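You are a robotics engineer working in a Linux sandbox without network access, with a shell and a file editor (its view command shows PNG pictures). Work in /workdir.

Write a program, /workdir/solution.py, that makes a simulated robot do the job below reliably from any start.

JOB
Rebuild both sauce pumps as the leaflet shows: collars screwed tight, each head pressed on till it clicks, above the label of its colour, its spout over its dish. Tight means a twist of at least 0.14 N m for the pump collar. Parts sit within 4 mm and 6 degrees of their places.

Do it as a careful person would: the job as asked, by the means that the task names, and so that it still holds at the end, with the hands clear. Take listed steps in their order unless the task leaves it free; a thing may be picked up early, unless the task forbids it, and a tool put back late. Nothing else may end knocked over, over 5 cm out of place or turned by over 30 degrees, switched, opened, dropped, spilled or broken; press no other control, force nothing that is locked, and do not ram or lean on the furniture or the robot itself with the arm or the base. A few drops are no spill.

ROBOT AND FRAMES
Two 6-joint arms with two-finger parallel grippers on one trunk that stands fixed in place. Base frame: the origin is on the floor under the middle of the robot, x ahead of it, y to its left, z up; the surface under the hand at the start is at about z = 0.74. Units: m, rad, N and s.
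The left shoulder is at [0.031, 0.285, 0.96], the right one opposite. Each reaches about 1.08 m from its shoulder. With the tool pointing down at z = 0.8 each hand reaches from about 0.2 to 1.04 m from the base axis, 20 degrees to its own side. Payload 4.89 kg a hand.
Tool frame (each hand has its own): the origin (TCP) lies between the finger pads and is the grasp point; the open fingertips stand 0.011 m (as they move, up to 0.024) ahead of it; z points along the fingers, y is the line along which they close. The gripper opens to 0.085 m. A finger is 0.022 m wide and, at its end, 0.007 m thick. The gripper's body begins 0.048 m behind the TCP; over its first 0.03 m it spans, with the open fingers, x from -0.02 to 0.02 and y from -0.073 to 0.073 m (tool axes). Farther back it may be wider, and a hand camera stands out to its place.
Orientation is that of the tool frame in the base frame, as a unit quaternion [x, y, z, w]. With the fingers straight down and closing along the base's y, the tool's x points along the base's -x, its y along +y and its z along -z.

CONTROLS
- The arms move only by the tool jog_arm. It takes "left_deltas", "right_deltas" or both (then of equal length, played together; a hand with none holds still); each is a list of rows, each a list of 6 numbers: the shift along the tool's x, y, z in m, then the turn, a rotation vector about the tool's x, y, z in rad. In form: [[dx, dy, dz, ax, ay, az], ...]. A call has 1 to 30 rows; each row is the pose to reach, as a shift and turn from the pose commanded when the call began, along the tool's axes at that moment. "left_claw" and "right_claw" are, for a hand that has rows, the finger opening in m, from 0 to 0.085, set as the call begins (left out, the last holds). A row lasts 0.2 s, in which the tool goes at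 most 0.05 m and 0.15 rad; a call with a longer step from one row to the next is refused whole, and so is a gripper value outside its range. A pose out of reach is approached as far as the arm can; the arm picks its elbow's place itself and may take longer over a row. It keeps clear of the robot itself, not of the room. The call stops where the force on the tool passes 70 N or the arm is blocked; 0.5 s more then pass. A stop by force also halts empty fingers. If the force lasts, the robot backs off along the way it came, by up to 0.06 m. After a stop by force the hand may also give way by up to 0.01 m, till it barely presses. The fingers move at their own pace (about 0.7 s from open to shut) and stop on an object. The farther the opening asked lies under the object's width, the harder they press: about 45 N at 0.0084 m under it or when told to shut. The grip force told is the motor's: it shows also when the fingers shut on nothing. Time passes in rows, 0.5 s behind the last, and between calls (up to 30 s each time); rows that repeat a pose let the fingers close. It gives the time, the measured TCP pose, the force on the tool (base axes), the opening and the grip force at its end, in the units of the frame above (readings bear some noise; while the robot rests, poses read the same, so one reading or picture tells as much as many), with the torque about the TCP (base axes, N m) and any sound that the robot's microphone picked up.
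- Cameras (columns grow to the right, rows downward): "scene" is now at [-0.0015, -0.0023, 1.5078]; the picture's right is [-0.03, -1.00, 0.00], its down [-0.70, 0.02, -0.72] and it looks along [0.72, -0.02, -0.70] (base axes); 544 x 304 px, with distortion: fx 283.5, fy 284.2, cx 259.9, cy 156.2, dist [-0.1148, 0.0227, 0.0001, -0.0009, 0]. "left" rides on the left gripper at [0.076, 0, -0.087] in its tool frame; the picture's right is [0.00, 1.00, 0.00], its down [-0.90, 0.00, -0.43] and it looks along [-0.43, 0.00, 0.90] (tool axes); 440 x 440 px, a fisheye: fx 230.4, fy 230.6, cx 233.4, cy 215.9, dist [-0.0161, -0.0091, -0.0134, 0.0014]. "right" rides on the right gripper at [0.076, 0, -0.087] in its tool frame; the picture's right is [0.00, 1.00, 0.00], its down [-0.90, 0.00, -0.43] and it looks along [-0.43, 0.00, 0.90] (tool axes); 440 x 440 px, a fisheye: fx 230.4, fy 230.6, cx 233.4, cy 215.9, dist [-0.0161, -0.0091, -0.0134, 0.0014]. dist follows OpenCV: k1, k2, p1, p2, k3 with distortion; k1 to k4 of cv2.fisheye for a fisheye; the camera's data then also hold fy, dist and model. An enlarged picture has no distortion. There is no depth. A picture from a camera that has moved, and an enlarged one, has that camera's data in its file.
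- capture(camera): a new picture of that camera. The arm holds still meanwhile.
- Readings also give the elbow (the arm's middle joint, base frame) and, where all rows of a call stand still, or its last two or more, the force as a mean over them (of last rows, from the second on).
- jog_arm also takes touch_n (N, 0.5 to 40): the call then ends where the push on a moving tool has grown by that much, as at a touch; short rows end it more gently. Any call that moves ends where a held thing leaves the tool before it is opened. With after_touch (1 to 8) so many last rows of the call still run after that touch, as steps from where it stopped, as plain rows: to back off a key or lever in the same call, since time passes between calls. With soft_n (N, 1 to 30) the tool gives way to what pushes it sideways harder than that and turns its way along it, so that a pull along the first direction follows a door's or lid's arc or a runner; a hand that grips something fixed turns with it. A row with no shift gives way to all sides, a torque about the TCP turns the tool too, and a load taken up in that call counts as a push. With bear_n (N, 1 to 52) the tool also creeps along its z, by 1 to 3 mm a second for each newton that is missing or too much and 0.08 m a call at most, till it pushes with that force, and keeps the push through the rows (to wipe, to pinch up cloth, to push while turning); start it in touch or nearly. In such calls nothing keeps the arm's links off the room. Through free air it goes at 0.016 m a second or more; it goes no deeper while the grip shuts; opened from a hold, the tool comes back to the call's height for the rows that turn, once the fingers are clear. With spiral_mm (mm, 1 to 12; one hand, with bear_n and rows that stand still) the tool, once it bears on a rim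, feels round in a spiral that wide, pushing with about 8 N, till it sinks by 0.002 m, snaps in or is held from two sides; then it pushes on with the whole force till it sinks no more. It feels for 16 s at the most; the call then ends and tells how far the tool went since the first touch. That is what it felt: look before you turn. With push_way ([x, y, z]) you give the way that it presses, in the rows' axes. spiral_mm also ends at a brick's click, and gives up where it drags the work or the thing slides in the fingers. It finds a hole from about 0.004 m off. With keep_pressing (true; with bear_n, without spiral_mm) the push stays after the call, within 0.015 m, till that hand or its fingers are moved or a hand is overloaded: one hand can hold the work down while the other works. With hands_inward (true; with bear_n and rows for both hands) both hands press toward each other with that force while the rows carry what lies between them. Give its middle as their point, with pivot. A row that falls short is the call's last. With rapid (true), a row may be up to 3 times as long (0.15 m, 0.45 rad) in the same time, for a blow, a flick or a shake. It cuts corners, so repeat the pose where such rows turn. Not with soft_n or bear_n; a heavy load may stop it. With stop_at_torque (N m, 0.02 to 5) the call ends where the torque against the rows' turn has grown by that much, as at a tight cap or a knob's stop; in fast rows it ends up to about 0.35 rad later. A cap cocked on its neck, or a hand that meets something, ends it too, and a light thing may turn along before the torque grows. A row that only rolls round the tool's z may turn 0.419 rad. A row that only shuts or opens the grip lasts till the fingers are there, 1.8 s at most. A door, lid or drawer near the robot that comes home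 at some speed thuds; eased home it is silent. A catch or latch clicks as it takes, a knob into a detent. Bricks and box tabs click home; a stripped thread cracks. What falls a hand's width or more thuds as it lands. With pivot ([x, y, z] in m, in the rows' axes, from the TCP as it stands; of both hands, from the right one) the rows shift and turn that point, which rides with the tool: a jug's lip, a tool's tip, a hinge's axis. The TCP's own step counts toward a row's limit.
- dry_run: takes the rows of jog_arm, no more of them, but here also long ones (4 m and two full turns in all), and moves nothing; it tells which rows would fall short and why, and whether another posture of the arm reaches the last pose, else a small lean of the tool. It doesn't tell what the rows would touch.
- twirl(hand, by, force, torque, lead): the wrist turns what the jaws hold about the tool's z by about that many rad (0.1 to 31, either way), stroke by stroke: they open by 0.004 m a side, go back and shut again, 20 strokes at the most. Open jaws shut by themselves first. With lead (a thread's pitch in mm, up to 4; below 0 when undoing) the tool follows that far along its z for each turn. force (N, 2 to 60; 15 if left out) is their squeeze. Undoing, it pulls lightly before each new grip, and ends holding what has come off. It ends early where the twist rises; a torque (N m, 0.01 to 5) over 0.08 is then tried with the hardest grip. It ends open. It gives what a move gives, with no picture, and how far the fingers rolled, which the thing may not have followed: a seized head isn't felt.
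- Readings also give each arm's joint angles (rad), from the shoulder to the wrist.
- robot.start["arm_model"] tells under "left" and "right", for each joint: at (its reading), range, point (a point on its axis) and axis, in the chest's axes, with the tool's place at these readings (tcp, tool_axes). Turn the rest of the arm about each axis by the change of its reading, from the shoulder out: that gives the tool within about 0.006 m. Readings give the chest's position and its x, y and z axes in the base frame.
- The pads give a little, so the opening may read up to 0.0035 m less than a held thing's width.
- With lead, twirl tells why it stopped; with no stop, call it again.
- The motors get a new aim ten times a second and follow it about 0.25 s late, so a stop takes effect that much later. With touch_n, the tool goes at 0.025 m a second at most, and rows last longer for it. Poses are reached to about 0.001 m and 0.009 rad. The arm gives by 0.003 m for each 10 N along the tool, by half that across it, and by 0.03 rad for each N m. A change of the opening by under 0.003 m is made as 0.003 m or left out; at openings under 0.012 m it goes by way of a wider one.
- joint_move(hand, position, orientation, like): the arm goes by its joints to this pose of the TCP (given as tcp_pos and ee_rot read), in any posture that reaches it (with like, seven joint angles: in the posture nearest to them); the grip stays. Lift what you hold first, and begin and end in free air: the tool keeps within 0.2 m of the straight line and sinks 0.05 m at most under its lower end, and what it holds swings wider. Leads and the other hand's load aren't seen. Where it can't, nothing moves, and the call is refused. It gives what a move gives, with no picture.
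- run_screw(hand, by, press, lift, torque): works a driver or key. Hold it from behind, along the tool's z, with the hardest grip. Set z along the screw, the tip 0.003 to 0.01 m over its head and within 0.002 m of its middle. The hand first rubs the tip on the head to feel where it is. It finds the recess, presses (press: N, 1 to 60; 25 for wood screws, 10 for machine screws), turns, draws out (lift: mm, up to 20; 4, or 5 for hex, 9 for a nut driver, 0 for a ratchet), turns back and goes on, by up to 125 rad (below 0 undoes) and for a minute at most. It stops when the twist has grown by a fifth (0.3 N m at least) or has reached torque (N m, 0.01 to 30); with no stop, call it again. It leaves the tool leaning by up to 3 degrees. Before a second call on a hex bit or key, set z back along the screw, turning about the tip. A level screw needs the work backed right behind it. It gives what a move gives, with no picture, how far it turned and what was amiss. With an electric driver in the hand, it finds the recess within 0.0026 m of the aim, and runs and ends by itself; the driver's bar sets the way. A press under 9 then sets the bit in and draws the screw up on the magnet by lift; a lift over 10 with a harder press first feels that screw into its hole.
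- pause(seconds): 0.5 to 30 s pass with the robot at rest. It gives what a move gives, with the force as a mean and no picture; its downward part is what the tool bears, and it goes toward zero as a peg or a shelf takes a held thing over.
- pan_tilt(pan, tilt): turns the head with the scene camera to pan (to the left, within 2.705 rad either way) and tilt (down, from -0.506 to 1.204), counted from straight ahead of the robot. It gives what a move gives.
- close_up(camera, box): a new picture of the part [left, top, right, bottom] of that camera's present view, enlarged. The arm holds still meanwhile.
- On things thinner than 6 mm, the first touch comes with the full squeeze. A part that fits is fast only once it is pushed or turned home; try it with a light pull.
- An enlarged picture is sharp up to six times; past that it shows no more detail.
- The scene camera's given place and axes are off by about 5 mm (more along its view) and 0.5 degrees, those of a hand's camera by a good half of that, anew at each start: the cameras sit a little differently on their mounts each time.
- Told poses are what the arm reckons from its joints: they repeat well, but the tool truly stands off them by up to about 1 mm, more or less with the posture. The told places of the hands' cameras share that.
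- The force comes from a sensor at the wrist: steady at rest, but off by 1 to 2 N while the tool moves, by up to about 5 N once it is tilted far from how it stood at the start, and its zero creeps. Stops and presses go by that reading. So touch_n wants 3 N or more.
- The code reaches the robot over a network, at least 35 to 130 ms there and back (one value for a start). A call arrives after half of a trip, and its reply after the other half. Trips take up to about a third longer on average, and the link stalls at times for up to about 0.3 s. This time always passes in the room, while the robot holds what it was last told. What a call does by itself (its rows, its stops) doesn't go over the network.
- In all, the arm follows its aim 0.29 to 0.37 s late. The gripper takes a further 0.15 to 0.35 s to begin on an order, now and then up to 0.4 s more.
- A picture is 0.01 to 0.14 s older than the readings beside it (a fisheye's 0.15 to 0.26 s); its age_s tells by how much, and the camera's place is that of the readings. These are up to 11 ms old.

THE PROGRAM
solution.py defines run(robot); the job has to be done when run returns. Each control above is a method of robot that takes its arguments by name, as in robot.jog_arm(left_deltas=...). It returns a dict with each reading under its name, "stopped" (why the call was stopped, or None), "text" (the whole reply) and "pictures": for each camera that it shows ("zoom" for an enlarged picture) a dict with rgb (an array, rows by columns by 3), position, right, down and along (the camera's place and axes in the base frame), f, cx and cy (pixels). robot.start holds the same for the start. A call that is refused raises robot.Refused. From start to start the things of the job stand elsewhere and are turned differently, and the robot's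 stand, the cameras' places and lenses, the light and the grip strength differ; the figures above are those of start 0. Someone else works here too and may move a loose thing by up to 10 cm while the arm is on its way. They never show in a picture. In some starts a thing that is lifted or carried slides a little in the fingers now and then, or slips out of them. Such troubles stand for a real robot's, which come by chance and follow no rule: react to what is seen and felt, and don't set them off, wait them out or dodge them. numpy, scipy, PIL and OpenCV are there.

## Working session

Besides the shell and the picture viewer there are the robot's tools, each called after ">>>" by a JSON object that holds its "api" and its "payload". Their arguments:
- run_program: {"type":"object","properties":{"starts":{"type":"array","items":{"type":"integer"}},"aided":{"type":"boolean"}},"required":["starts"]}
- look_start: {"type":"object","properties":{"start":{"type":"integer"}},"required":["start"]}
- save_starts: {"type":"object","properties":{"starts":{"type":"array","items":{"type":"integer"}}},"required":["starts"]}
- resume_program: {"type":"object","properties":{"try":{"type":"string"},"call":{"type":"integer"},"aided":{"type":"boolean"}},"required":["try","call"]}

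Start 0 reads:
time_s: 0.0
left_tcp_pos: [0.5296, 0.1829, 1.082]
left_ee_rot: [0.001, 1.0, 0.0, -0.001]
left_contact_force: [0.0, 0.0, 0.0]
left_wrist_torque: [0.0, 0.0, 0.0]
left_grip_width: 0.0851
left_gripper_force: 0.1
left_joint angles: [0.209, 0.051, 0.0, 1.676, 1.724, 1.569, 0.208]
left_elbow: [0.0799, 0.4089, 1.3839]
right_tcp_pos: [0.6088, -0.2769, 1.0617]
right_ee_rot: [0.0, 1.0, 0.0, 0.0]
right_contact_force: [0.0, 0.0, 0.0]
right_wrist_torque: [0.0, 0.0, 0.0]
right_grip_width: 0.0851
right_gripper_force: 0.0
right_joint angles: [0.017, 0.157, 0.0, 1.607, 1.766, 1.571, 0.017]
right_elbow: [0.126, -0.412, 1.3801]
chest position: [-0.0001, 0.0, 0.9601]
chest axes: [[1.0, -0.0004, 0.0], [0.0004, 1.0, 0.0], [0.0, 0.0, 1.0]]
head pan, tilt: [-0.028, 0.77]
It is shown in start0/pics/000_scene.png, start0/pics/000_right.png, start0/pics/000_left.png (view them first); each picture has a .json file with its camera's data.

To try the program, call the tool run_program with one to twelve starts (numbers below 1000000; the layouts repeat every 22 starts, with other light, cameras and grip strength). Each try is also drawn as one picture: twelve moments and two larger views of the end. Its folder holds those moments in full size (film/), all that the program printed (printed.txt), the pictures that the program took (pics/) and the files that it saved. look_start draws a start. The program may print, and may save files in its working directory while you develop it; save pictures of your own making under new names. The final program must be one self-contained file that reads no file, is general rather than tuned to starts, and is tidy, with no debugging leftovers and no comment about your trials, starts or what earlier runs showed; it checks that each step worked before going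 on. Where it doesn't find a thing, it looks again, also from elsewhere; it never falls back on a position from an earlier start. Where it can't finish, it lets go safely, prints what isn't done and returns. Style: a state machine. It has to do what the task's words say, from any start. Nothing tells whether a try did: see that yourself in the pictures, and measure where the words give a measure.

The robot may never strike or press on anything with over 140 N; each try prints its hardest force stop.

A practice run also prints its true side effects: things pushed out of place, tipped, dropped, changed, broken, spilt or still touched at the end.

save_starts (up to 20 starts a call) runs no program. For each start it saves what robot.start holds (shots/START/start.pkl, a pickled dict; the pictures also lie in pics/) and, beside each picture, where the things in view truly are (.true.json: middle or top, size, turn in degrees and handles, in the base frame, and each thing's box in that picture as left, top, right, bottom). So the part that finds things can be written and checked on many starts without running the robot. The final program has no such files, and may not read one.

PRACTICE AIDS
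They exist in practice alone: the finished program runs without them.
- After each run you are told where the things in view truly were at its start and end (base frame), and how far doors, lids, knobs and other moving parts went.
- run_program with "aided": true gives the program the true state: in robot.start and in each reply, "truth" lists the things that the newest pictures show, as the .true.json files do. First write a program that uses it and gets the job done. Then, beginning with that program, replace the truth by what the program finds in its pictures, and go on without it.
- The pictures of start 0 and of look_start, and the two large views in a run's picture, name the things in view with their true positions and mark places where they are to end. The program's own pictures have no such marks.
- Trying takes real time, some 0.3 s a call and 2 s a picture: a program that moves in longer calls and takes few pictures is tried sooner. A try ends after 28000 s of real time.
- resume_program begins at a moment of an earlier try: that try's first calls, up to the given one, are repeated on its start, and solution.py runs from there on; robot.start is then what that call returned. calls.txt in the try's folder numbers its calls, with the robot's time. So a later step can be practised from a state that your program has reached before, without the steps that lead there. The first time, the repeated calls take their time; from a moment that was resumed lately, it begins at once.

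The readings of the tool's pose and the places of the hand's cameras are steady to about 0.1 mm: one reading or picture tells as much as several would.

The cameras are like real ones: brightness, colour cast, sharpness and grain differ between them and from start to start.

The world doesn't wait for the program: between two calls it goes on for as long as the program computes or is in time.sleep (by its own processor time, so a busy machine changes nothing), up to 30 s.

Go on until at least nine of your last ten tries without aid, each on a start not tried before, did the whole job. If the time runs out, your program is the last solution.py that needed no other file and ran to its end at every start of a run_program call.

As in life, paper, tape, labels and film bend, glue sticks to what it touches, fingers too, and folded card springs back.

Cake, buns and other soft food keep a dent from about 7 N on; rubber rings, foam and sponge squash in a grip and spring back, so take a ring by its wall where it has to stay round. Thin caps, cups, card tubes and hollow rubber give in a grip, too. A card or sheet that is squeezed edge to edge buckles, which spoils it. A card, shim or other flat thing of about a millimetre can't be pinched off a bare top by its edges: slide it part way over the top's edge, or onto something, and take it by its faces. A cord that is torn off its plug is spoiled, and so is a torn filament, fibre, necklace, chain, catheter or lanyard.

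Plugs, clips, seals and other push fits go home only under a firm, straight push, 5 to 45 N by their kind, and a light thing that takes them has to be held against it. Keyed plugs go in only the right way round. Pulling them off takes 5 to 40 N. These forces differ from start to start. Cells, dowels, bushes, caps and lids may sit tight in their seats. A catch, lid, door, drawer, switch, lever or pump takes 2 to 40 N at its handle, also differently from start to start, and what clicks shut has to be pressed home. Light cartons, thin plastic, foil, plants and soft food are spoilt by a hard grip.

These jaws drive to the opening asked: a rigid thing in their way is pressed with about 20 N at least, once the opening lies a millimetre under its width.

```bash
cd /workdir; ls -laR . | head -50; cat start0/pics/*.json; nproc; python3 -c "import numpy, scipy, cv2, PIL; print(numpy.__version__, scipy.__version__, cv2.__version__, PIL.__version__)"; python3 --version
```

```text
.:
total 16
drwxr-xr-x  4 agent agent 4096 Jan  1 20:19 .
drwxr-xr-x 22 root  root  4096 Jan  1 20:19 ..
drwxr-xr-x  2 agent agent 4096 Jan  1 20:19 pics
drwxr-xr-x  3 agent agent 4096 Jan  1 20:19 start0

./pics:
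total 8
drwxr-xr-x 2 agent agent 4096 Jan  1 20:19 .
drwxr-xr-x 4 agent agent 4096 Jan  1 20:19 ..

./start0:
total 12
drwxr-xr-x 3 agent agent 4096 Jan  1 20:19 .
drwxr-xr-x 4 agent agent 4096 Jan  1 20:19 ..
drwxr-xr-x 2 agent agent 4096 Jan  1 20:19 pics

./start0/pics:
total 800
drwxr-xr-x 2 agent agent   4096 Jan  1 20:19 .
drwxr-xr-x 3 agent agent   4096 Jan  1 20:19 ..
-rw-r--r-- 1 agent agent    274 Jan  1  1970 000_left.json
-rw-r--r-- 1 agent agent 270325 Jan  1  1970 000_left.png
-rw-r--r-- 1 agent agent    274 Jan  1  1970 000_right.json
-rw-r--r-- 1 agent agent 259968 Jan  1  1970 000_right.png
-rw-r--r-- 1 agent agent    279 Jan  1  1970 000_scene.json
-rw-r--r-- 1 agent agent 263908 Jan  1  1970 000_scene.png
{"position": [0.4545, 0.1838, 1.1684], "right": [0.0015, 1.0, -0.0011], "down": [0.9036, -0.0008, 0.4284], "along": [0.4284, -0.0017, -0.9036], "f": 230.4, "cx": 233.4, "cy": 215.9, "fy": 230.6, "dist": [-0.0161, -0.0091, -0.0134, 0.0014], "model": "fisheye", "age_s": 0.16}{"position": [0.533, -0.2764, 1.1475], "right": [0.0009, 1.0, -0.0007], "down": [0.9031, -0.0006, 0.4294], "along": [0.4294, -0.001, -0.9031], "f": 230.4, "cx": 233.4, "cy": 215.9, "fy": 230.6, "dist": [-0.0161, -0.0091, -0.0134, 0.0014], "model": "fisheye", "age_s": 0.183}{"position": [-0.0015, -0.0023, 1.5078], "right": [-0.0281, -0.9996, 0.0], "down": [-0.696, 0.0196, -0.7178], "along": [0.7175, -0.0202, -0.6963], "f": 283.5, "cx": 259.9, "cy": 156.2, "fy": 284.2, "dist": [-0.1148, 0.0227, 0.0001, -0.0009, 0], "model": "radial", "age_s": 0.119}2
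2.3.5 1.16.1 4.12.0 12.3.0
Python 3.13.15
```

View /workdir/start0/pics/000_scene.png

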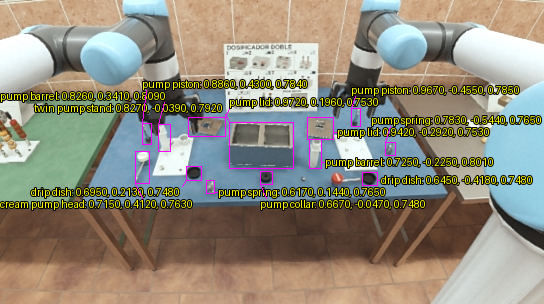

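View /workdir/start0/pics/000_right.png

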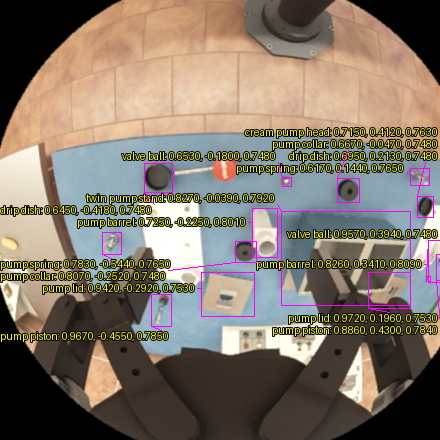

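View /workdir/start0/pics/000_left.png

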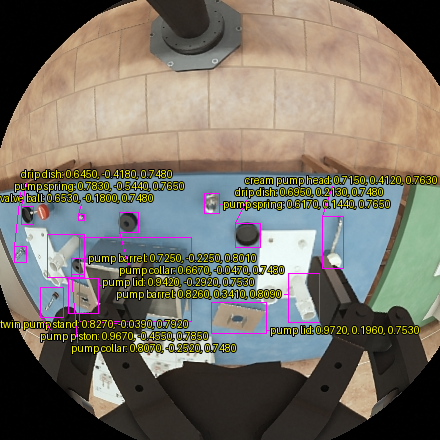

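>>> {"api": "save_starts", "payload": {"starts": [0,1,2,3,4,5,6,7,8,9,10,11,12,13,14,15,16,17,18,19]}}

```text
shots/0: start.pkl, pics/000_scene.true.json, pics/000_right.true.json, pics/000_left.true.json
shots/1: start.pkl, pics/000_scene.true.json, pics/000_right.true.json, pics/000_left.true.json
shots/2: start.pkl, pics/000_scene.true.json, pics/000_right.true.json, pics/000_left.true.json
shots/3: start.pkl, pics/000_scene.true.json, pics/000_right.true.json, pics/000_left.true.json
shots/4: start.pkl, pics/000_scene.true.json, pics/000_right.true.json, pics/000_left.true.json
shots/5: start.pkl, pics/000_scene.true.json, pics/000_right.true.json, pics/000_left.true.json
shots/6: start.pkl, pics/000_scene.true.json, pics/000_right.true.json, pics/000_left.true.json
shots/7: start.pkl, pics/000_scene.true.json, pics/000_right.true.json, pics/000_left.true.json
shots/8: start.pkl, pics/000_scene.true.json, pics/000_right.true.json, pics/000_left.true.json
shots/9: start.pkl, pics/000_scene.true.json, pics/000_right.true.json, pics/000_left.true.json
shots/10: start.pkl, pics/000_scene.true.json, pics/000_right.true.json, pics/000_left.true.json
shots/11: start.pkl, pics/000_scene.true.json, pics/000_right.true.json, pics/000_left.true.json
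shots/12: start.pkl, pics/000_scene.true.json, pics/000_right.true.json, pics/000_left.true.json
shots/13: start.pkl, pics/000_scene.true.json, pics/000_right.true.json, pics/000_left.true.json
shots/14: start.pkl, pics/000_scene.true.json, pics/000_right.true.json, pics/000_left.true.json
shots/15: start.pkl, pics/000_scene.true.json, pics/000_right.true.json, pics/000_left.true.json
shots/16: start.pkl, pics/000_scene.true.json, pics/000_right.true.json, pics/000_left.true.json
shots/17: start.pkl, pics/000_scene.true.json, pics/000_right.true.json, pics/000_left.true.json
shots/18: start.pkl, pics/000_scene.true.json, pics/000_right.true.json, pics/000_left.true.json
shots/19: start.pkl, pics/000_scene.true.json, pics/000_right.true.json, pics/000_left.true.json
```

>>> {"api": "look_start", "payload": {"start": 1}}

```text
time_s: 0.0
left_tcp_pos: [0.6495, 0.2182, 1.0526]
left_ee_rot: [0.0, 1.0, 0.0, 0.0]
left_contact_force: [0.0, 0.0, 0.0]
left_wrist_torque: [0.0, 0.0, 0.0]
left_grip_width: 0.0853
left_gripper_force: 0.1
left_joint angles: [0.113, 0.295, 0.0, 1.461, 1.756, 1.571, 0.113]
left_elbow: [0.182, 0.3989, 1.367]
right_tcp_pos: [0.5896, -0.4504, 1.0791]
right_ee_rot: [0.0, 1.0, 0.0, 0.0]
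right_contact_force: [0.0, 0.0, 0.0]
right_wrist_torque: [0.0, 0.0, 0.0]
right_grip_width: 0.0853
right_gripper_force: 0.1
right_joint angles: [-0.312, 0.063, 0.0, 1.67, 1.733, 1.571, -0.312]
right_elbow: [0.0868, -0.4209, 1.3839]
chest position: [0.0001, 0.0, 0.9601]
chest axes: [[1.0, 0.0, 0.0], [0.0, 1.0, 0.0], [0.0, 0.0, 1.0]]
head pan, tilt: [-0.094, 0.761]
pictures: runs/002_start1/pics/000_scene.png, runs/002_start1/pics/000_right.png, runs/002_start1/pics/000_left.png
```

```bash
cd /workdir; ls -R shots/0 runs; for c in scene right left; do cat shots/0/pics/000_$c.true.json; echo; done; python3 -c "
import pickle
s=pickle.load(open('shots/0/start.pkl','rb'))
for k,v in s.items():
    if k=='pictures':
        for c,p in v.items(): print(c,{a:(b if a!='rgb' else b.shape) for a,b in p.items()})
    else: print(k,repr(v))
"
```

```text
runs:
002_start1

runs/002_start1:
pics

runs/002_start1/pics:
000_left.json
000_left.png
000_right.json
000_right.png
000_scene.json
000_scene.png

shots/0:
pics
start.pkl

shots/0/pics:
000_left.json
000_left.png
000_left.true.json
000_right.json
000_right.png
000_right.true.json
000_scene.json
000_scene.png
000_scene.true.json
{"time_s": 0.0, "things": [{"name": "twin pump stand", "centre": [0.827, -0.039, 0.792], "size": [0.224, 0.207, 0.105], "yaw": 85.0, "tilt": 0, "foot_top_z": [0.74, 0.845], "box": [229, 122, 293, 168]}, {"name": "pump lid", "centre": [0.972, 0.196, 0.753], "size": [0.104, 0.128, 0.026], "yaw": 162.0, "tilt": 0, "foot_top_z": [0.74, 0.766], "box": [188, 117, 225, 136]}, {"name": "pump barrel", "centre": [0.826, 0.341, 0.809], "size": [0.036, 0.036, 0.122], "yaw": 117.0, "tilt": 0, "foot_top_z": [0.748, 0.87], "box": [158, 124, 170, 151]}, {"name": "valve ball", "centre": [0.957, 0.394, 0.748], "size": [0.016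, 0.016, 0.016], "yaw": -33.0, "tilt": 0, "foot_top_z": [0.74, 0.756]}, {"name": "pump spring", "centre": [0.617, 0.144, 0.765], "size": [0.023, 0.023, 0.05], "yaw": -178.0, "tilt": 0, "foot_top_z": [0.74, 0.79], "box": [206, 180, 214, 193]}, {"name": "pump piston", "centre": [0.886, 0.43, 0.784], "size": [0.023, 0.023, 0.089], "yaw": 105.0, "tilt": 0, "foot_top_z": [0.74, 0.829], "box": [142, 123, 151, 144]}, {"name": "drip dish", "centre": [0.695, 0.213, 0.748], "size": [0.052, 0.05, 0.017], "yaw": -59.0, "tilt": 0, "foot_top_z": [0.74, 0.757], "box": [186, 166, 201, 180]}, {"name": "pump lid", "centre": [0.942, -0.292, 0.753], "size": [0.104, 0.128, 0.026], "yaw": 76.0, "tilt": 0, "foot_top_z": [0.74, 0.766], "box": [307, 117, 333, 139]}, {"name": "pump barrel", "centre": [0.725, -0.225, 0.801], "size": [0.036, 0.036, 0.122], "yaw": 87.0, "tilt": 0, "foot_top_z": [0.74, 0.862], "box": [309, 139, 321, 168]}, {"name": "valve ball", "centre": [0.653, -0.18, 0.748], "size": [0.016, 0.016, 0.016], "yaw": 65.0, "tilt": 0, "foot_top_z": [0.74, 0.756]}, {"name": "pump spring", "centre": [0.783, -0.544, 0.765], "size": [0.023, 0.023, 0.05], "yaw": -2.0, "tilt": 0, "foot_top_z": [0.74, 0.79], "box": [385, 142, 395, 155]}, {"name": "pump piston", "centre": [0.967, -0.455, 0.785], "size": [0.023, 0.023, 0.089], "yaw": -1.0, "tilt": 0, "foot_top_z": [0.74, 0.829], "box": [351, 108, 360, 126]}, {"name": "drip dish", "centre": [0.645, -0.418, 0.748], "size": [0.052, 0.05, 0.017], "yaw": 5.0, "tilt": 0, "foot_top_z": [0.74, 0.757], "box": [362, 172, 377, 185]}, {"name": "pump collar", "centre": [0.667, -0.047, 0.748], "size": [0.042, 0.042, 0.017], "yaw": -62.0, "tilt": 0, "foot_top_z": [0.74, 0.757], "box": [260, 171, 272, 184]}, {"name": "cream pump head", "centre": [0.715, 0.412,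 0.763], "size": [0.04, 0.124, 0.046], "yaw": -94.0, "tilt": 0, "foot_top_z": [0.74, 0.786], "box": [135, 151, 149, 183]}, {"name": "pump collar", "centre": [0.807, -0.252, 0.748], "size": [0.042, 0.042, 0.017], "yaw": 35.0, "tilt": 0, "foot_top_z": [0.74, 0.757]}]}
{"time_s": 0.0, "things": [{"name": "twin pump stand", "centre": [0.827, -0.039, 0.792], "size": [0.224, 0.207, 0.105], "yaw": 85.0, "tilt": 0, "foot_top_z": [0.74, 0.845], "box": [281, 211, 410, 305]}, {"name": "pump lid", "centre": [0.972, 0.196, 0.753], "size": [0.104, 0.128, 0.026], "yaw": 162.0, "tilt": 0, "foot_top_z": [0.74, 0.766], "box": [368, 272, 410, 308]}, {"name": "pump barrel", "centre": [0.826, 0.341, 0.809], "size": [0.036, 0.036, 0.122], "yaw": 117.0, "tilt": 0, "foot_top_z": [0.748, 0.87], "box": [428, 240, 461, 282]}, {"name": "valve ball", "centre": [0.957, 0.394, 0.748], "size": [0.016, 0.016, 0.016], "yaw": -33.0, "tilt": 0, "foot_top_z": [0.74, 0.756], "box": [426, 276, 430, 281]}, {"name": "pump spring", "centre": [0.617, 0.144, 0.765], "size": [0.023, 0.023, 0.05], "yaw": -178.0, "tilt": 0, "foot_top_z": [0.74, 0.79], "box": [410, 168, 429, 185]}, {"name": "pump piston", "centre": [0.886, 0.43, 0.784], "size": [0.023, 0.023, 0.089], "yaw": 105.0, "tilt": 0, "foot_top_z": [0.74, 0.829], "box": [436, 254, 456, 280]}, {"name": "drip dish", "centre": [0.695, 0.213, 0.748], "size": [0.052, 0.05, 0.017], "yaw": -59.0, "tilt": 0, "foot_top_z": [0.74, 0.757], "box": [417, 196, 433, 217]}, {"name": "pump lid", "centre": [0.942, -0.292, 0.753], "size": [0.104, 0.128, 0.026], "yaw": 76.0, "tilt": 0, "foot_top_z": [0.74, 0.766], "box": [201, 272, 254, 316]}, {"name": "pump barrel", "centre": [0.725, -0.225, 0.801], "size": [0.036, 0.036, 0.122], "yaw": 87.0, "tilt": 0, "foot_top_z": [0.74, 0.862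], "box": [252, 208, 277, 257]}, {"name": "valve ball", "centre": [0.653, -0.18, 0.748], "size": [0.016, 0.016, 0.016], "yaw": 65.0, "tilt": 0, "foot_top_z": [0.74, 0.756], "box": [282, 177, 291, 186]}, {"name": "pump spring", "centre": [0.783, -0.544, 0.765], "size": [0.023, 0.023, 0.05], "yaw": -2.0, "tilt": 0, "foot_top_z": [0.74, 0.79], "box": [102, 232, 121, 254]}, {"name": "pump piston", "centre": [0.967, -0.455, 0.785], "size": [0.023, 0.023, 0.089], "yaw": -1.0, "tilt": 0, "foot_top_z": [0.74, 0.829], "box": [151, 294, 171, 326]}, {"name": "drip dish", "centre": [0.645, -0.418, 0.748], "size": [0.052, 0.05, 0.017], "yaw": 5.0, "tilt": 0, "foot_top_z": [0.74, 0.757], "box": [144, 163, 172, 192]}, {"name": "pump collar", "centre": [0.667, -0.047, 0.748], "size": [0.042, 0.042, 0.017], "yaw": -62.0, "tilt": 0, "foot_top_z": [0.74, 0.757], "box": [337, 178, 359, 202]}, {"name": "cream pump head", "centre": [0.715, 0.412, 0.763], "size": [0.04, 0.124, 0.046], "yaw": -94.0, "tilt": 0, "foot_top_z": [0.74, 0.786], "box": [448, 193, 463, 238]}, {"name": "pump collar", "centre": [0.807, -0.252, 0.748], "size": [0.042, 0.042, 0.017], "yaw": 35.0, "tilt": 0, "foot_top_z": [0.74, 0.757], "box": [235, 241, 256, 262]}]}
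{"time_s": 0.0, "things": [{"name": "twin pump stand", "centre": [0.827, -0.039, 0.792], "size": [0.224, 0.207, 0.105], "yaw": 85.0, "tilt": 0, "foot_top_z": [0.74, 0.845], "box": [79, 237, 191, 321]}, {"name": "pump lid", "centre": [0.972, 0.196, 0.753], "size": [0.104, 0.128, 0.026], "yaw": 162.0, "tilt": 0, "foot_top_z": [0.74, 0.766], "box": [211, 302, 266, 333]}, {"name": "pump barrel", "centre": [0.826, 0.341, 0.809], "size": [0.036, 0.036, 0.122], "yaw": 117.0, "tilt": 0, "foot_top_z": [0.748, 0.87], "box": [288, 273, 319, 322]}, {"name": "valve ball", "centre": [0.957, 0.394, 0.748], "size": [0.016, 0.016, 0.016], "yaw": -33.0, "tilt": 0, "foot_top_z": [0.74, 0.756]}, {"name": "pump spring", "centre": [0.617, 0.144, 0.765], "size": [0.023, 0.023, 0.05], "yaw": -178.0, "tilt": 0, "foot_top_z": [0.74, 0.79], "box": [204, 193, 219, 213]}, {"name": "pump piston", "centre": [0.886, 0.43, 0.784], "size": [0.023, 0.023, 0.089], "yaw": 105.0, "tilt": 0, "foot_top_z": [0.74, 0.829]}, {"name": "drip dish", "centre": [0.695, 0.213, 0.748], "size": [0.052, 0.05, 0.017], "yaw": -59.0, "tilt": 0, "foot_top_z": [0.74, 0.757], "box": [235, 223, 260, 247]}, {"name": "pump lid", "centre": [0.942, -0.292, 0.753], "size": [0.104, 0.128, 0.026], "yaw": 76.0, "tilt": 0, "foot_top_z": [0.74, 0.766], "box": [68, 278, 98, 313]}, {"name": "pump barrel", "centre": [0.725, -0.225, 0.801], "size": [0.036, 0.036, 0.122], "yaw": 87.0, "tilt": 0, "foot_top_z": [0.74, 0.862], "box": [47, 234, 84, 277]}, {"name": "valve ball", "centre": [0.653, -0.18, 0.748], "size": [0.016, 0.016, 0.016], "yaw": 65.0, "tilt": 0, "foot_top_z": [0.74, 0.756], "box": [78, 214, 84, 220]}, {"name": "pump spring", "centre": [0.783, -0.544, 0.765], "size": [0.023, 0.023, 0.05], "yaw": -2.0, "tilt": 0, "foot_top_z": [0.74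, 0.79], "box": [14, 246, 26, 262]}, {"name": "pump piston", "centre": [0.967, -0.455, 0.785], "size": [0.023, 0.023, 0.089], "yaw": -1.0, "tilt": 0, "foot_top_z": [0.74, 0.829], "box": [40, 287, 63, 317]}, {"name": "drip dish", "centre": [0.645, -0.418, 0.748], "size": [0.052, 0.05, 0.017], "yaw": 5.0, "tilt": 0, "foot_top_z": [0.74, 0.757], "box": [21, 206, 33, 224]}, {"name": "pump collar", "centre": [0.667, -0.047, 0.748], "size": [0.042, 0.042, 0.017], "yaw": -62.0, "tilt": 0, "foot_top_z": [0.74, 0.757], "box": [119, 212, 138, 232]}, {"name": "cream pump head", "centre": [0.715, 0.412, 0.763], "size": [0.04, 0.124, 0.046], "yaw": -94.0, "tilt": 0, "foot_top_z": [0.74, 0.786], "box": [322, 216, 343, 268]}, {"name": "pump collar", "centre": [0.807, -0.252, 0.748], "size": [0.042, 0.042, 0.017], "yaw": 35.0, "tilt": 0, "foot_top_z": [0.74, 0.757], "box": [71, 258, 84, 274]}]}
stopped None
text 'time_s: 0.0\nleft_tcp_pos: [0.5296, 0.1829, 1.082]\nleft_ee_rot: [0.001, 1.0, 0.0, -0.001]\nleft_contact_force: [0.0, 0.0, 0.0]\nleft_wrist_torque: [0.0, 0.0, 0.0]\nleft_grip_width: 0.0851\nleft_gripper_force: 0.1\nleft_joint angles: [0.209, 0.051, 0.0, 1.676, 1.724, 1.569, 0.208]\nleft_elbow: [0.0799, 0.4089, 1.3839]\nright_tcp_pos: [0.6088, -0.2769, 1.0617]\nright_ee_rot: [0.0, 1.0, 0.0, 0.0]\nright_contact_force: [0.0, 0.0, 0.0]\nright_wrist_torque: [0.0, 0.0, 0.0]\nright_grip_width: 0.0851\nright_gripper_force: 0.0\nright_joint angles: [0.017, 0.157, 0.0, 1.607, 1.766, 1.571, 0.017]\nright_elbow: [0.126, -0.412, 1.3801]\nchest position: [-0.0001, 0.0, 0.9601]\nchest axes: [[1.0, -0.0004, 0.0], [0.0004, 1.0, 0.0], [0.0, 0.0, 1.0]]\nhead pan, tilt: [-0.028, 0.77]'
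time_s 0.0
left_tcp_pos [0.5296, 0.1829, 1.082]
left_ee_rot [0.001, 1.0, 0.0, -0.001]
left_contact_force [0.0, 0.0, 0.0]
left_wrist_torque [0.0, 0.0, 0.0]
left_grip_width 0.0851
left_gripper_force 0.1
left_joint angles [0.209, 0.051, 0.0, 1.676, 1.724, 1.569, 0.208]
left_elbow [0.0799, 0.4089, 1.3839]
right_tcp_pos [0.6088, -0.2769, 1.0617]
right_ee_rot [0.0, 1.0, 0.0, 0.0]
right_contact_force [0.0, 0.0, 0.0]
right_wrist_torque [0.0, 0.0, 0.0]
right_grip_width 0.0851
right_gripper_force 0.0
right_joint angles [0.017, 0.157, 0.0, 1.607, 1.766, 1.571, 0.017]
right_elbow [0.126, -0.412, 1.3801]
chest position [-0.0001, 0.0, 0.9601]
chest axes [[1.0, -0.0004, 0.0], [0.0004, 1.0, 0.0], [0.0, 0.0, 1.0]]
head pan, tilt [-0.028, 0.77]
scene {'position': array([-1.5000e-03, -2.3000e-03,  1.5078e+00]), 'right': array([-0.0281, -0.9996,  0.    ]), 'down': array([-0.696 ,  0.0196, -0.7178]), 'along': array([ 0.7175, -0.0202, -0.6963]), 'f': 283.5, 'cx': 259.9, 'cy': 156.2, 'fy': 284.2, 'dist': array([-1.148e-01,  2.270e-02,  1.000e-04, -9.000e-04,  0.000e+00]), 'model': 'radial', 'age_s': 0.119, 'rgb': (304, 544, 3)}
right {'position': array([ 0.533 , -0.2764,  1.1475]), 'right': array([ 9.e-04,  1.e+00, -7.e-04]), 'down': array([ 9.031e-01, -6.000e-04,  4.294e-01]), 'along': array([ 0.4294, -0.001 , -0.9031]), 'f': 230.4, 'cx': 233.4, 'cy': 215.9, 'fy': 230.6, 'dist': array([-0.0161, -0.0091, -0.0134,  0.0014]), 'model': 'fisheye', 'age_s': 0.183, 'rgb': (440, 440, 3)}
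left {'position': array([0.4545, 0.1838, 1.1684]), 'right': array([ 0.0015,  1.    , -0.0011]), 'down': array([ 9.036e-01, -8.000e-04,  4.284e-01]), 'along': array([ 0.4284, -0.0017, -0.9036]), 'f': 230.4, 'cx': 233.4, 'cy': 215.9, 'fy': 230.6, 'dist': array([-0.0161, -0.0091, -0.0134,  0.0014]), 'model': 'fisheye', 'age_s': 0.16, 'rgb': (440, 440, 3)}
arm_model {'left': {'at': [0.20909, 0.05061, 0.0, 1.67499, 1.72421, 1.56975, 0.20857], 'range': [[-2.96706, 2.96706], [-1.65806, 1.95477], [0.0, 0.0], [0.03491, 2.86234], [-1.15192, 4.76475], [-2.96706, 2.96706], [-3.05433, 3.05433]], 'point': [[0.06, 0.42, 0.0], [0.0313, 0.285, 0.0], [0.0313, 0.285, 0.0], [0.0796, 0.4087, 0.4245], [0.4584, 0.3283, 0.3641], [0.4321, 0.204, 0.3641], [0.5298, 0.1832, 0.2639]], 'axis': [[0.0, 0.0, -1.0], [0.2076, 0.9782, 0.0], [0.0, 0.0, 0.0], [0.2076, 0.9782, 0.0], [-0.2076, -0.9782, 0.0], [0.9782, -0.2076, -0.0012], [0.0014, 0.0008, 1.0]], 'slides': [False, False, False, False, False, False, False], 'tcp': [0.5296, 0.1831, 0.1219], 'tool_axes': [[-1.0, 0.0007, 0.0014], [0.0007, 1.0, -0.0008], [-0.0014, -0.0008, -1.0]]}, 'right': {'at': [0.01693, 0.15778, 0.0, 1.60797, 1.7654, 1.57097, 0.01693], 'range': [[-2.96706, 2.96706], [-1.65806, 1.95477], [0.0, 0.0], [0.03491, 2.86234], [-1.15192, 4.76475], [-2.96706, 2.96706], [-3.05433, 3.05433]], 'point': [[0.06, -0.42, 0.0], [0.0577, -0.282, 0.0], [0.0577, -0.282, 0.0], [0.1267, -0.4119, 0.4197], [0.5112, -0.4054, 0.3438], [0.509, -0.2784, 0.3438], [0.609, -0.2767, 0.2437]], 'axis': [[0.0, 0.0, 1.0], [-0.0169, 0.9999, 0.0], [0.0, 0.0, 0.0], [-0.0169, 0.9999, 0.0], [0.0169, -0.9999, 0.0], [-0.9999, -0.0169, 0.0004], [-0.0004, -0.0001, -1.0]], 'slides': [False, False, False, False, False, False, False], 'tcp': [0.6089, -0.2767, 0.1017], 'tool_axes':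 [[-1.0, 0.0, 0.0004], [0.0, 1.0, -0.0001], [-0.0004, -0.0001, -1.0]]}}
```

View /workdir/runs/002_start1/pics/000_scene.png

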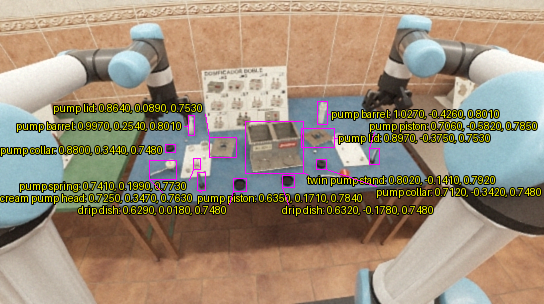

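```bash
cd /workdir; cat > solution.py <<'EOF'
import numpy as np
def run(robot):
    print(robot.start.keys())
    r = robot.close_up(camera="scene", box=[220,38,312,104])
    print(r['text'])
    print({k:(v if k!='rgb' else v.shape) for k,v in r['pictures']['zoom'].items()})
    r = robot.close_up(camera="scene", box=[220,50,268,104])
    r = robot.close_up(camera="scene", box=[262,50,312,104])
    r = robot.close_up(camera="scene", box=[215,110,305,190])
    r = robot.close_up(camera="scene", box=[130,105,230,200])
    r = robot.close_up(camera="scene", box=[295,100,405,195])
    print(r.get('truth'))
EOF
python3 - <<'EOF'
from PIL import Image
ims=[Image.open(f'/workdir/shots/{i}/pics/000_scene.png').convert('RGB') for i in range(20)]
for k in range(2):
    W=Image.new('RGB',(3*660,4*400))
    for j,im in enumerate(ims[k*10:k*10+10]):
        W.paste(im.crop((105,20,435,220)).resize((660,400),Image.LANCZOS),((j%3)*660,(j//3)*400))
    W.save(f'/workdir/pics/all{k}.png')
EOF
```

```text
(no output)
```

>>> {"api": "run_program", "payload": {"starts": [0], "aided": true}}

```text
start 0: the program ran to its end; ended at 1 s after 6 calls; force stops 0; side effects: none; picture: runs/003_start0/film.png
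truly, at the start (base frame, m): twin pump stand middle [0.827, -0.039, 0.792], turned 85.0 degrees; pump lid middle [0.972, 0.196, 0.753], turned 162.0 degrees; pump barrel middle [0.826, 0.341, 0.809], turned 117.0 degrees; valve ball middle [0.957, 0.394, 0.748], turned -33.0 degrees; pump spring middle [0.617, 0.144, 0.765], turned -178.0 degrees; pump piston middle [0.886, 0.43, 0.784], turned 105.0 degrees; drip dish middle [0.695, 0.213, 0.748], turned -59.0 degrees; pump lid middle [0.942, -0.292, 0.753], turned 76.0 degrees; pump barrel middle [0.725, -0.225, 0.801], turned 87.0 degrees; valve ball middle [0.653, -0.18, 0.748], turned 65.0 degrees; pump spring middle [0.783, -0.544, 0.765], turned -2.0 degrees; pump piston middle [0.967, -0.455, 0.785], turned -1.0 degrees; drip dish middle [0.645, -0.418, 0.748], turned 5.0 degrees; pump collar middle [0.667, -0.047, 0.748], turned -62.0 degrees; cream pump head middle [0.715, 0.412, 0.763], turned -94.0 degrees; pump collar middle [0.807, -0.252, 0.748], turned 35.0 degrees
truly, at the end (base frame, m): twin pump stand middle [0.827, -0.039, 0.792], turned 85.0 degrees; pump lid middle [0.972, 0.196, 0.753], turned 162.0 degrees; pump barrel middle [0.826, 0.341, 0.809], turned 117.0 degrees; valve ball middle [0.957, 0.394, 0.748], turned -33.0 degrees; pump spring middle [0.617, 0.144, 0.765], turned -178.0 degrees; pump piston middle [0.886, 0.43, 0.784], turned 105.0 degrees; drip dish middle [0.695, 0.213, 0.748], turned -59.0 degrees; pump lid middle [0.942, -0.292, 0.753], turned 76.0 degrees; pump barrel middle [0.725, -0.225, 0.801], turned 87.0 degrees; valve ball middle [0.653, -0.18, 0.748], turned 65.0 degrees; pump spring middle [0.783, -0.544, 0.765], turned -2.0 degrees; pump piston middle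 [0.967, -0.455, 0.785], turned -1.0 degrees; drip dish middle [0.645, -0.418, 0.748], turned 5.0 degrees; pump collar middle [0.667, -0.047, 0.748], turned -62.0 degrees; cream pump head middle [0.715, 0.412, 0.763], turned -94.0 degrees; pump collar middle [0.807, -0.252, 0.748], turned 35.0 degrees
5078e+00]), 'right': array([-0.0277, -0.9996,  0.    ]), 'down': array([-0.696 ,  0.0193, -0.7178]), 'along': array([ 0.7175, -0.0199, -0.6963]), 'f': 1270.9, 'cx': 243.4, 'cy': 541.6, 'age_s': 0.099, 'rgb': (307, 544, 3)}
[{'name': 'twin pump stand', 'centre': [0.827, -0.039, 0.792], 'size': [0.224, 0.207, 0.105], 'yaw': 85.0, 'tilt': 0, 'foot_top_z': [0.74, 0.845]}, {'name': 'pump lid', 'centre': [0.972, 0.196, 0.753], 'size': [0.104, 0.128, 0.026], 'yaw': 162.0, 'tilt': 0, 'foot_top_z': [0.74, 0.766]}, {'name': 'pump barrel', 'centre': [0.826, 0.341, 0.809], 'size': [0.036, 0.036, 0.122], 'yaw': 117.0, 'tilt': 0, 'foot_top_z': [0.748, 0.87]}, {'name': 'valve ball', 'centre': [0.957, 0.394, 0.748], 'size': [0.016, 0.016, 0.016], 'yaw': -33.0, 'tilt': 0, 'foot_top_z': [0.74, 0.756]}, {'name': 'pump spring', 'centre': [0.617, 0.144, 0.765], 'size': [0.023, 0.023, 0.05], 'yaw': -178.0, 'tilt': 0, 'foot_top_z': [0.74, 0.79]}, {'name': 'pump piston', 'centre': [0.886, 0.43, 0.784], 'size': [0.023, 0.023, 0.089], 'yaw': 105.0, 'tilt': 0, 'foot_top_z': [0.74, 0.829]}, {'name': 'drip dish', 'centre': [0.695, 0.213, 0.748], 'size': [0.052, 0.05, 0.017], 'yaw': -59.0, 'tilt': 0, 'foot_top_z': [0.74, 0.757]}, {'name': 'pump lid', 'centre': [0.942, -0.292, 0.753], 'size': [0.104, 0.128, 0.026], 'yaw': 76.0, 'tilt': 0, 'foot_top_z': [0.74, 0.766]}, {'name': 'pump barrel', 'centre': [0.725, -0.225, 0.801], 'size': [0.036, 0.036, 0.122], 'yaw': 87.0, 'tilt': 0, 'foot_top_z': [0.74, 0.862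]}, {'name': 'valve ball', 'centre': [0.653, -0.18, 0.748], 'size': [0.016, 0.016, 0.016], 'yaw': 65.0, 'tilt': 0, 'foot_top_z': [0.74, 0.756]}, {'name': 'pump spring', 'centre': [0.783, -0.544, 0.765], 'size': [0.023, 0.023, 0.05], 'yaw': -2.0, 'tilt': 0, 'foot_top_z': [0.74, 0.79]}, {'name': 'pump piston', 'centre': [0.967, -0.455, 0.785], 'size': [0.023, 0.023, 0.089], 'yaw': -1.0, 'tilt': 0, 'foot_top_z': [0.74, 0.829]}, {'name': 'drip dish', 'centre': [0.645, -0.418, 0.748], 'size': [0.052, 0.05, 0.017], 'yaw': 5.0, 'tilt': 0, 'foot_top_z': [0.74, 0.757]}, {'name': 'pump collar', 'centre': [0.667, -0.047, 0.748], 'size': [0.042, 0.042, 0.017], 'yaw': -62.0, 'tilt': 0, 'foot_top_z': [0.74, 0.757]}, {'name': 'cream pump head', 'centre': [0.715, 0.412, 0.763], 'size': [0.04, 0.124, 0.046], 'yaw': -94.0, 'tilt': 0, 'foot_top_z': [0.74, 0.786]}, {'name': 'pump collar', 'centre': [0.807, -0.252, 0.748], 'size': [0.042, 0.042, 0.017], 'yaw': 35.0, 'tilt': 0, 'foot_top_z': [0.74, 0.757]}]
```

```bash
cd /workdir; ls -R runs/003_start0; cat runs/003_start0/printed.txt | head -40 | cut -c1-400; cat runs/003_start0/calls.txt
```

```text
runs/003_start0:
calls.txt
film
film.png
pics
printed.txt
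solution.py

runs/003_start0/film:
00_0s.png
01_0s.png
02_0s.png
03_0s.png
04_0s.png
05_0s.png
06_1s.png
07_1s.png
08_1s.png
09_1s.png
10_1s.png
11_1s.png

runs/003_start0/pics:
000_left.json
000_left.png
000_right.json
000_right.png
000_scene.json
000_scene.png
001_zoom.json
001_zoom.png
002_zoom.json
002_zoom.png
003_zoom.json
003_zoom.png
004_zoom.json
004_zoom.png
005_zoom.json
005_zoom.png
006_zoom.json
006_zoom.png
dict_keys(['stopped', 'text', 'time_s', 'left_tcp_pos', 'left_ee_rot', 'left_contact_force', 'left_wrist_torque', 'left_grip_width', 'left_gripper_force', 'left_joint angles', 'left_elbow', 'right_tcp_pos', 'right_ee_rot', 'right_contact_force', 'right_wrist_torque', 'right_grip_width', 'right_gripper_force', 'right_joint angles', 'right_elbow', 'chest position', 'chest axes', 'head pan, tilt', 't
4.48 times; it has an f, cx and cy of its own
{'position': array([-1.5000e-03, -2.3000e-03,  1.5078e+00]), 'right': array([-0.0277, -0.9996,  0.    ]), 'down': array([-0.696 ,  0.0193, -0.7178]), 'along': array([ 0.7175, -0.0199, -0.6963]), 'f': 1270.9, 'cx': 243.4, 'cy': 541.6, 'age_s': 0.099, 'rgb': (307, 544, 3)}
[{'name': 'twin pump stand', 'centre': [0.827, -0.039, 0.792], 'size': [0.224, 0.207, 0.105], 'yaw': 85.0, 'tilt': 0, 'foot_top_z': [0.74, 0.845]}, {'name': 'pump lid', 'centre': [0.972, 0.196, 0.753], 'size': [0.104, 0.128, 0.026], 'yaw': 162.0, 'tilt': 0, 'foot_top_z': [0.74, 0.766]}, {'name': 'pump barrel', 'centre': [0.826, 0.341, 0.809], 'size': [0.036, 0.036, 0.122], 'yaw': 117.0, 'tilt': 0,
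1 0.1 s close_up
2 0.2 s close_up
3 0.3 s close_up
4 0.4 s close_up
5 0.5 s close_up
6 0.6 s close_up
```

View /workdir/runs/003_start0/film.png

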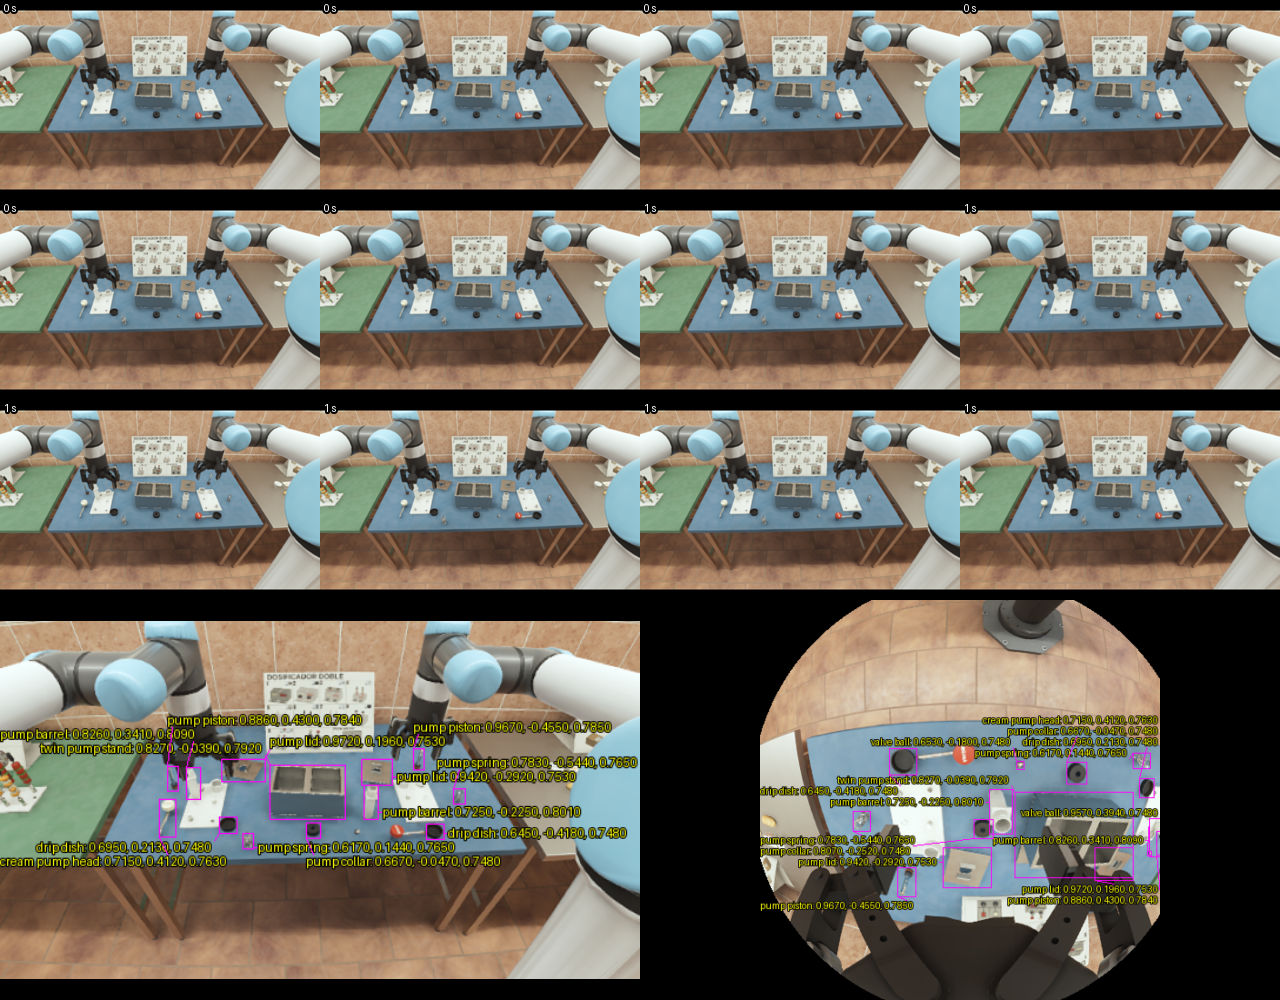

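View /workdir/pics/all0.png

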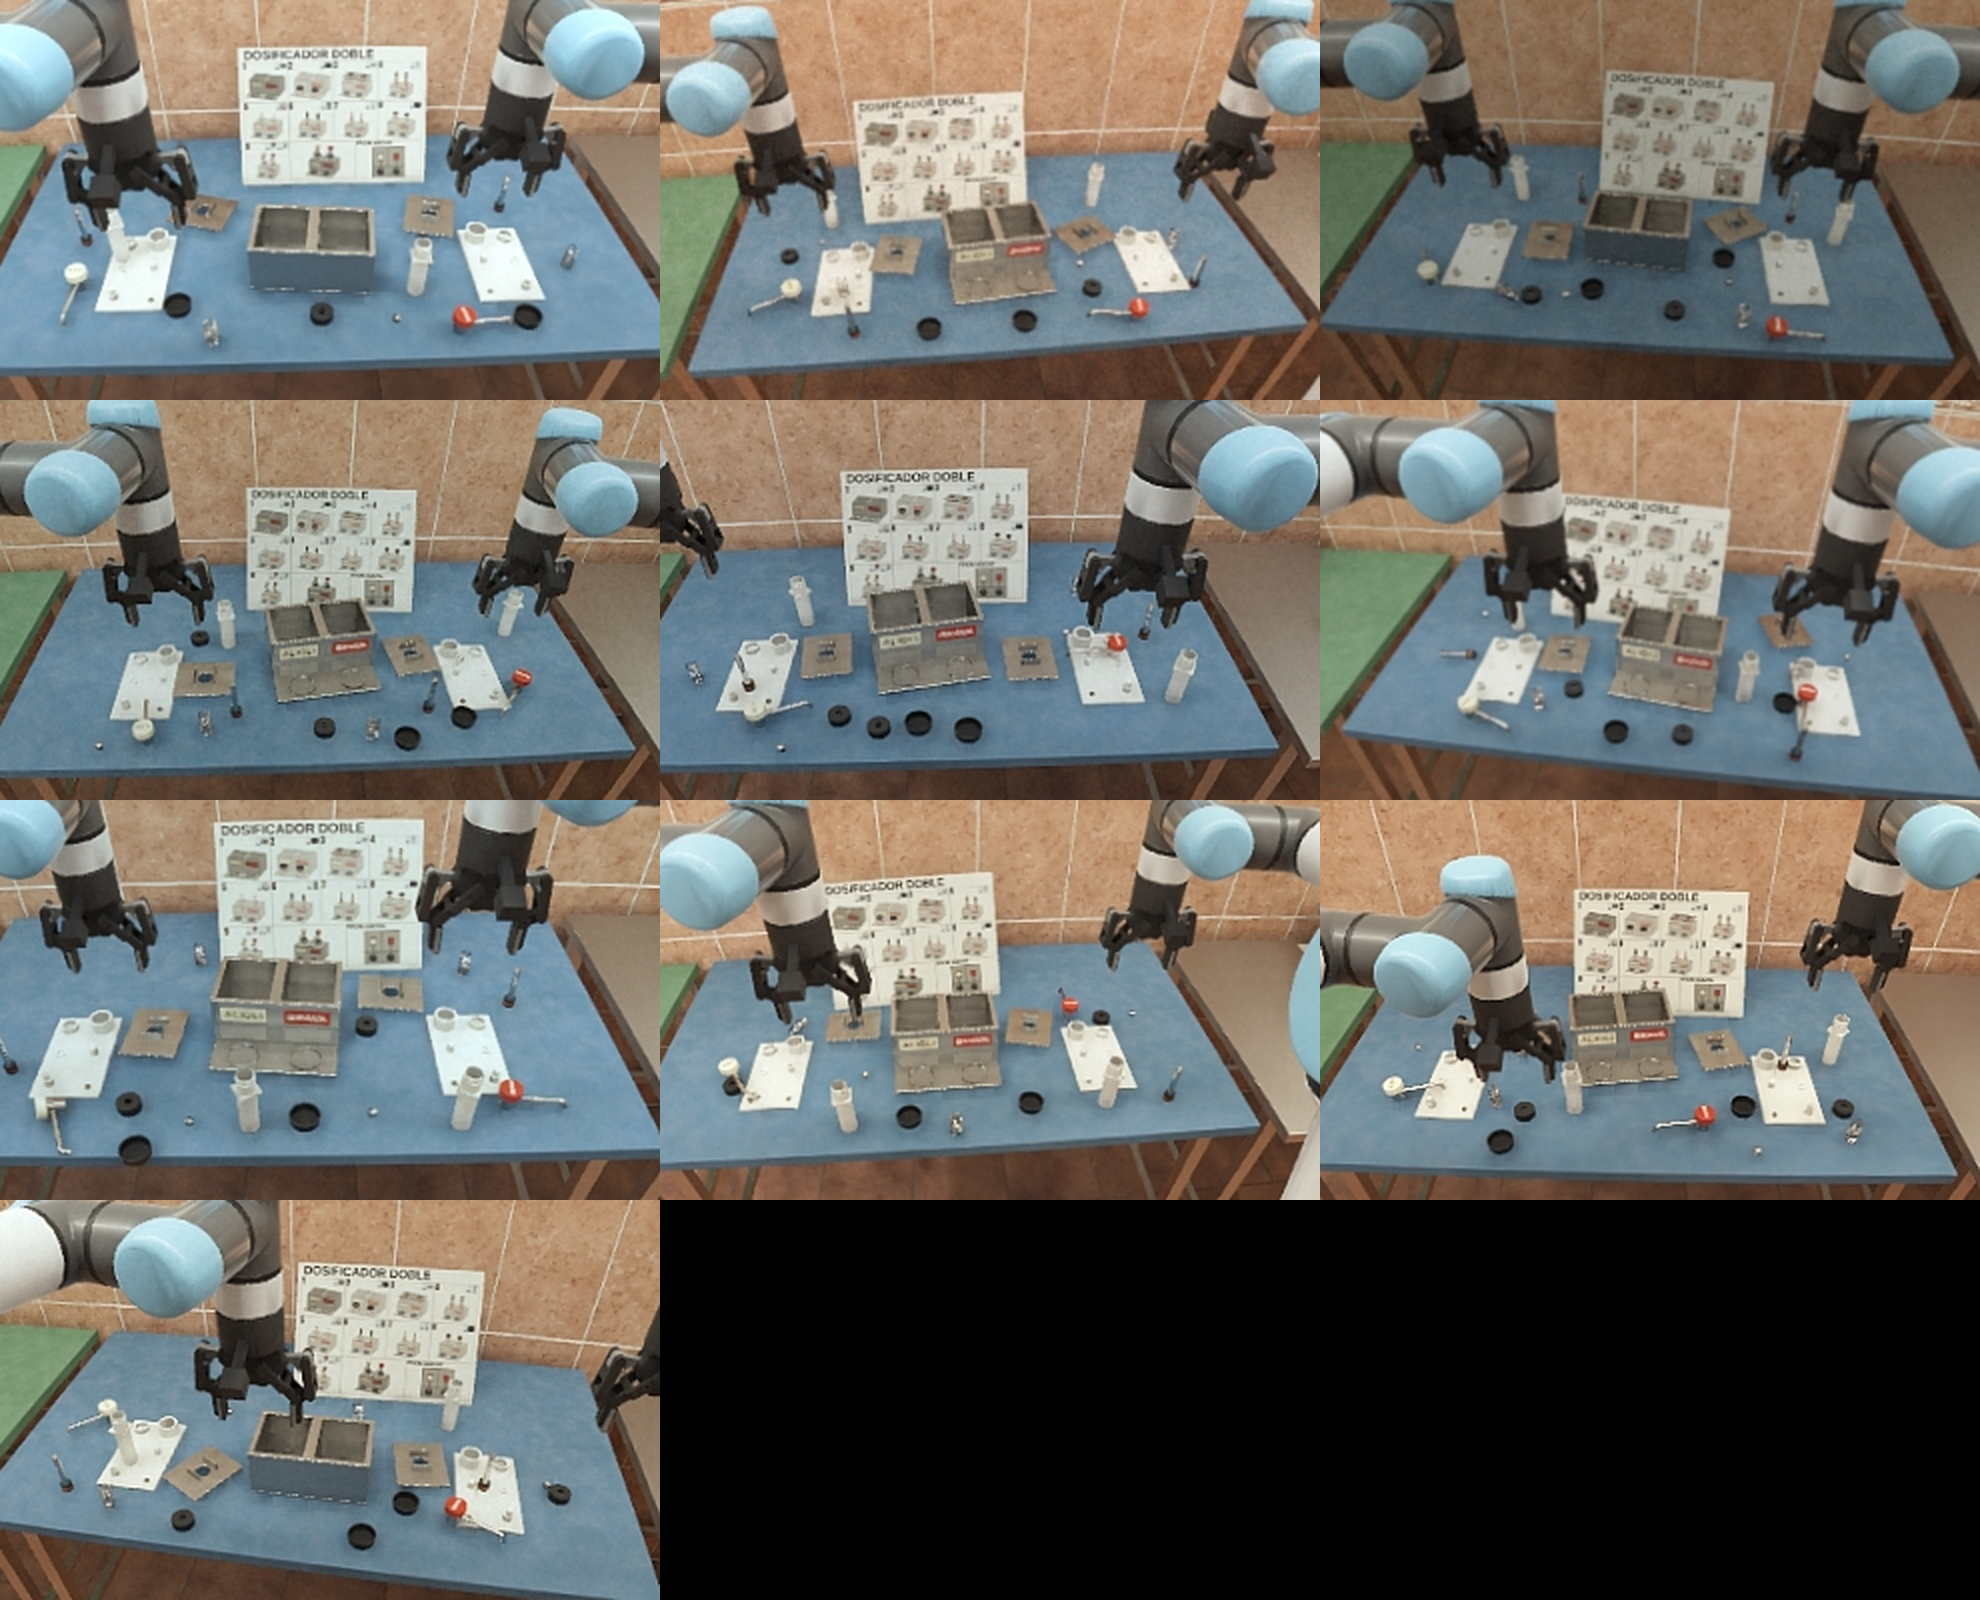

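```bash
cd /workdir; python3 - <<'EOF'
from PIL import Image
ims=[Image.open(f'/workdir/runs/003_start0/pics/00{i}_zoom.png').convert('RGB') for i in range(1,7)]
print([i.size for i in ims])
W=Image.new('RGB',(1640,1400))
W.paste(ims[0].crop((80,0,470,307)).resize((390*3,307*3),Image.LANCZOS),(0,0))
W.save('pics/a.png')
W=Image.new('RGB',(1632,921))
for j,im in enumerate(ims[1:]):
    W.paste(im.resize((816,460),Image.LANCZOS),((j%2)*816,(j//2)*460))
W.save('pics/b.png')
ims[0].resize((1632,921),Image.LANCZOS).save('pics/a.png')
EOF
```

```text
[(544, 307), (544, 307), (544, 307), (544, 307), (544, 307), (544, 307)]
```

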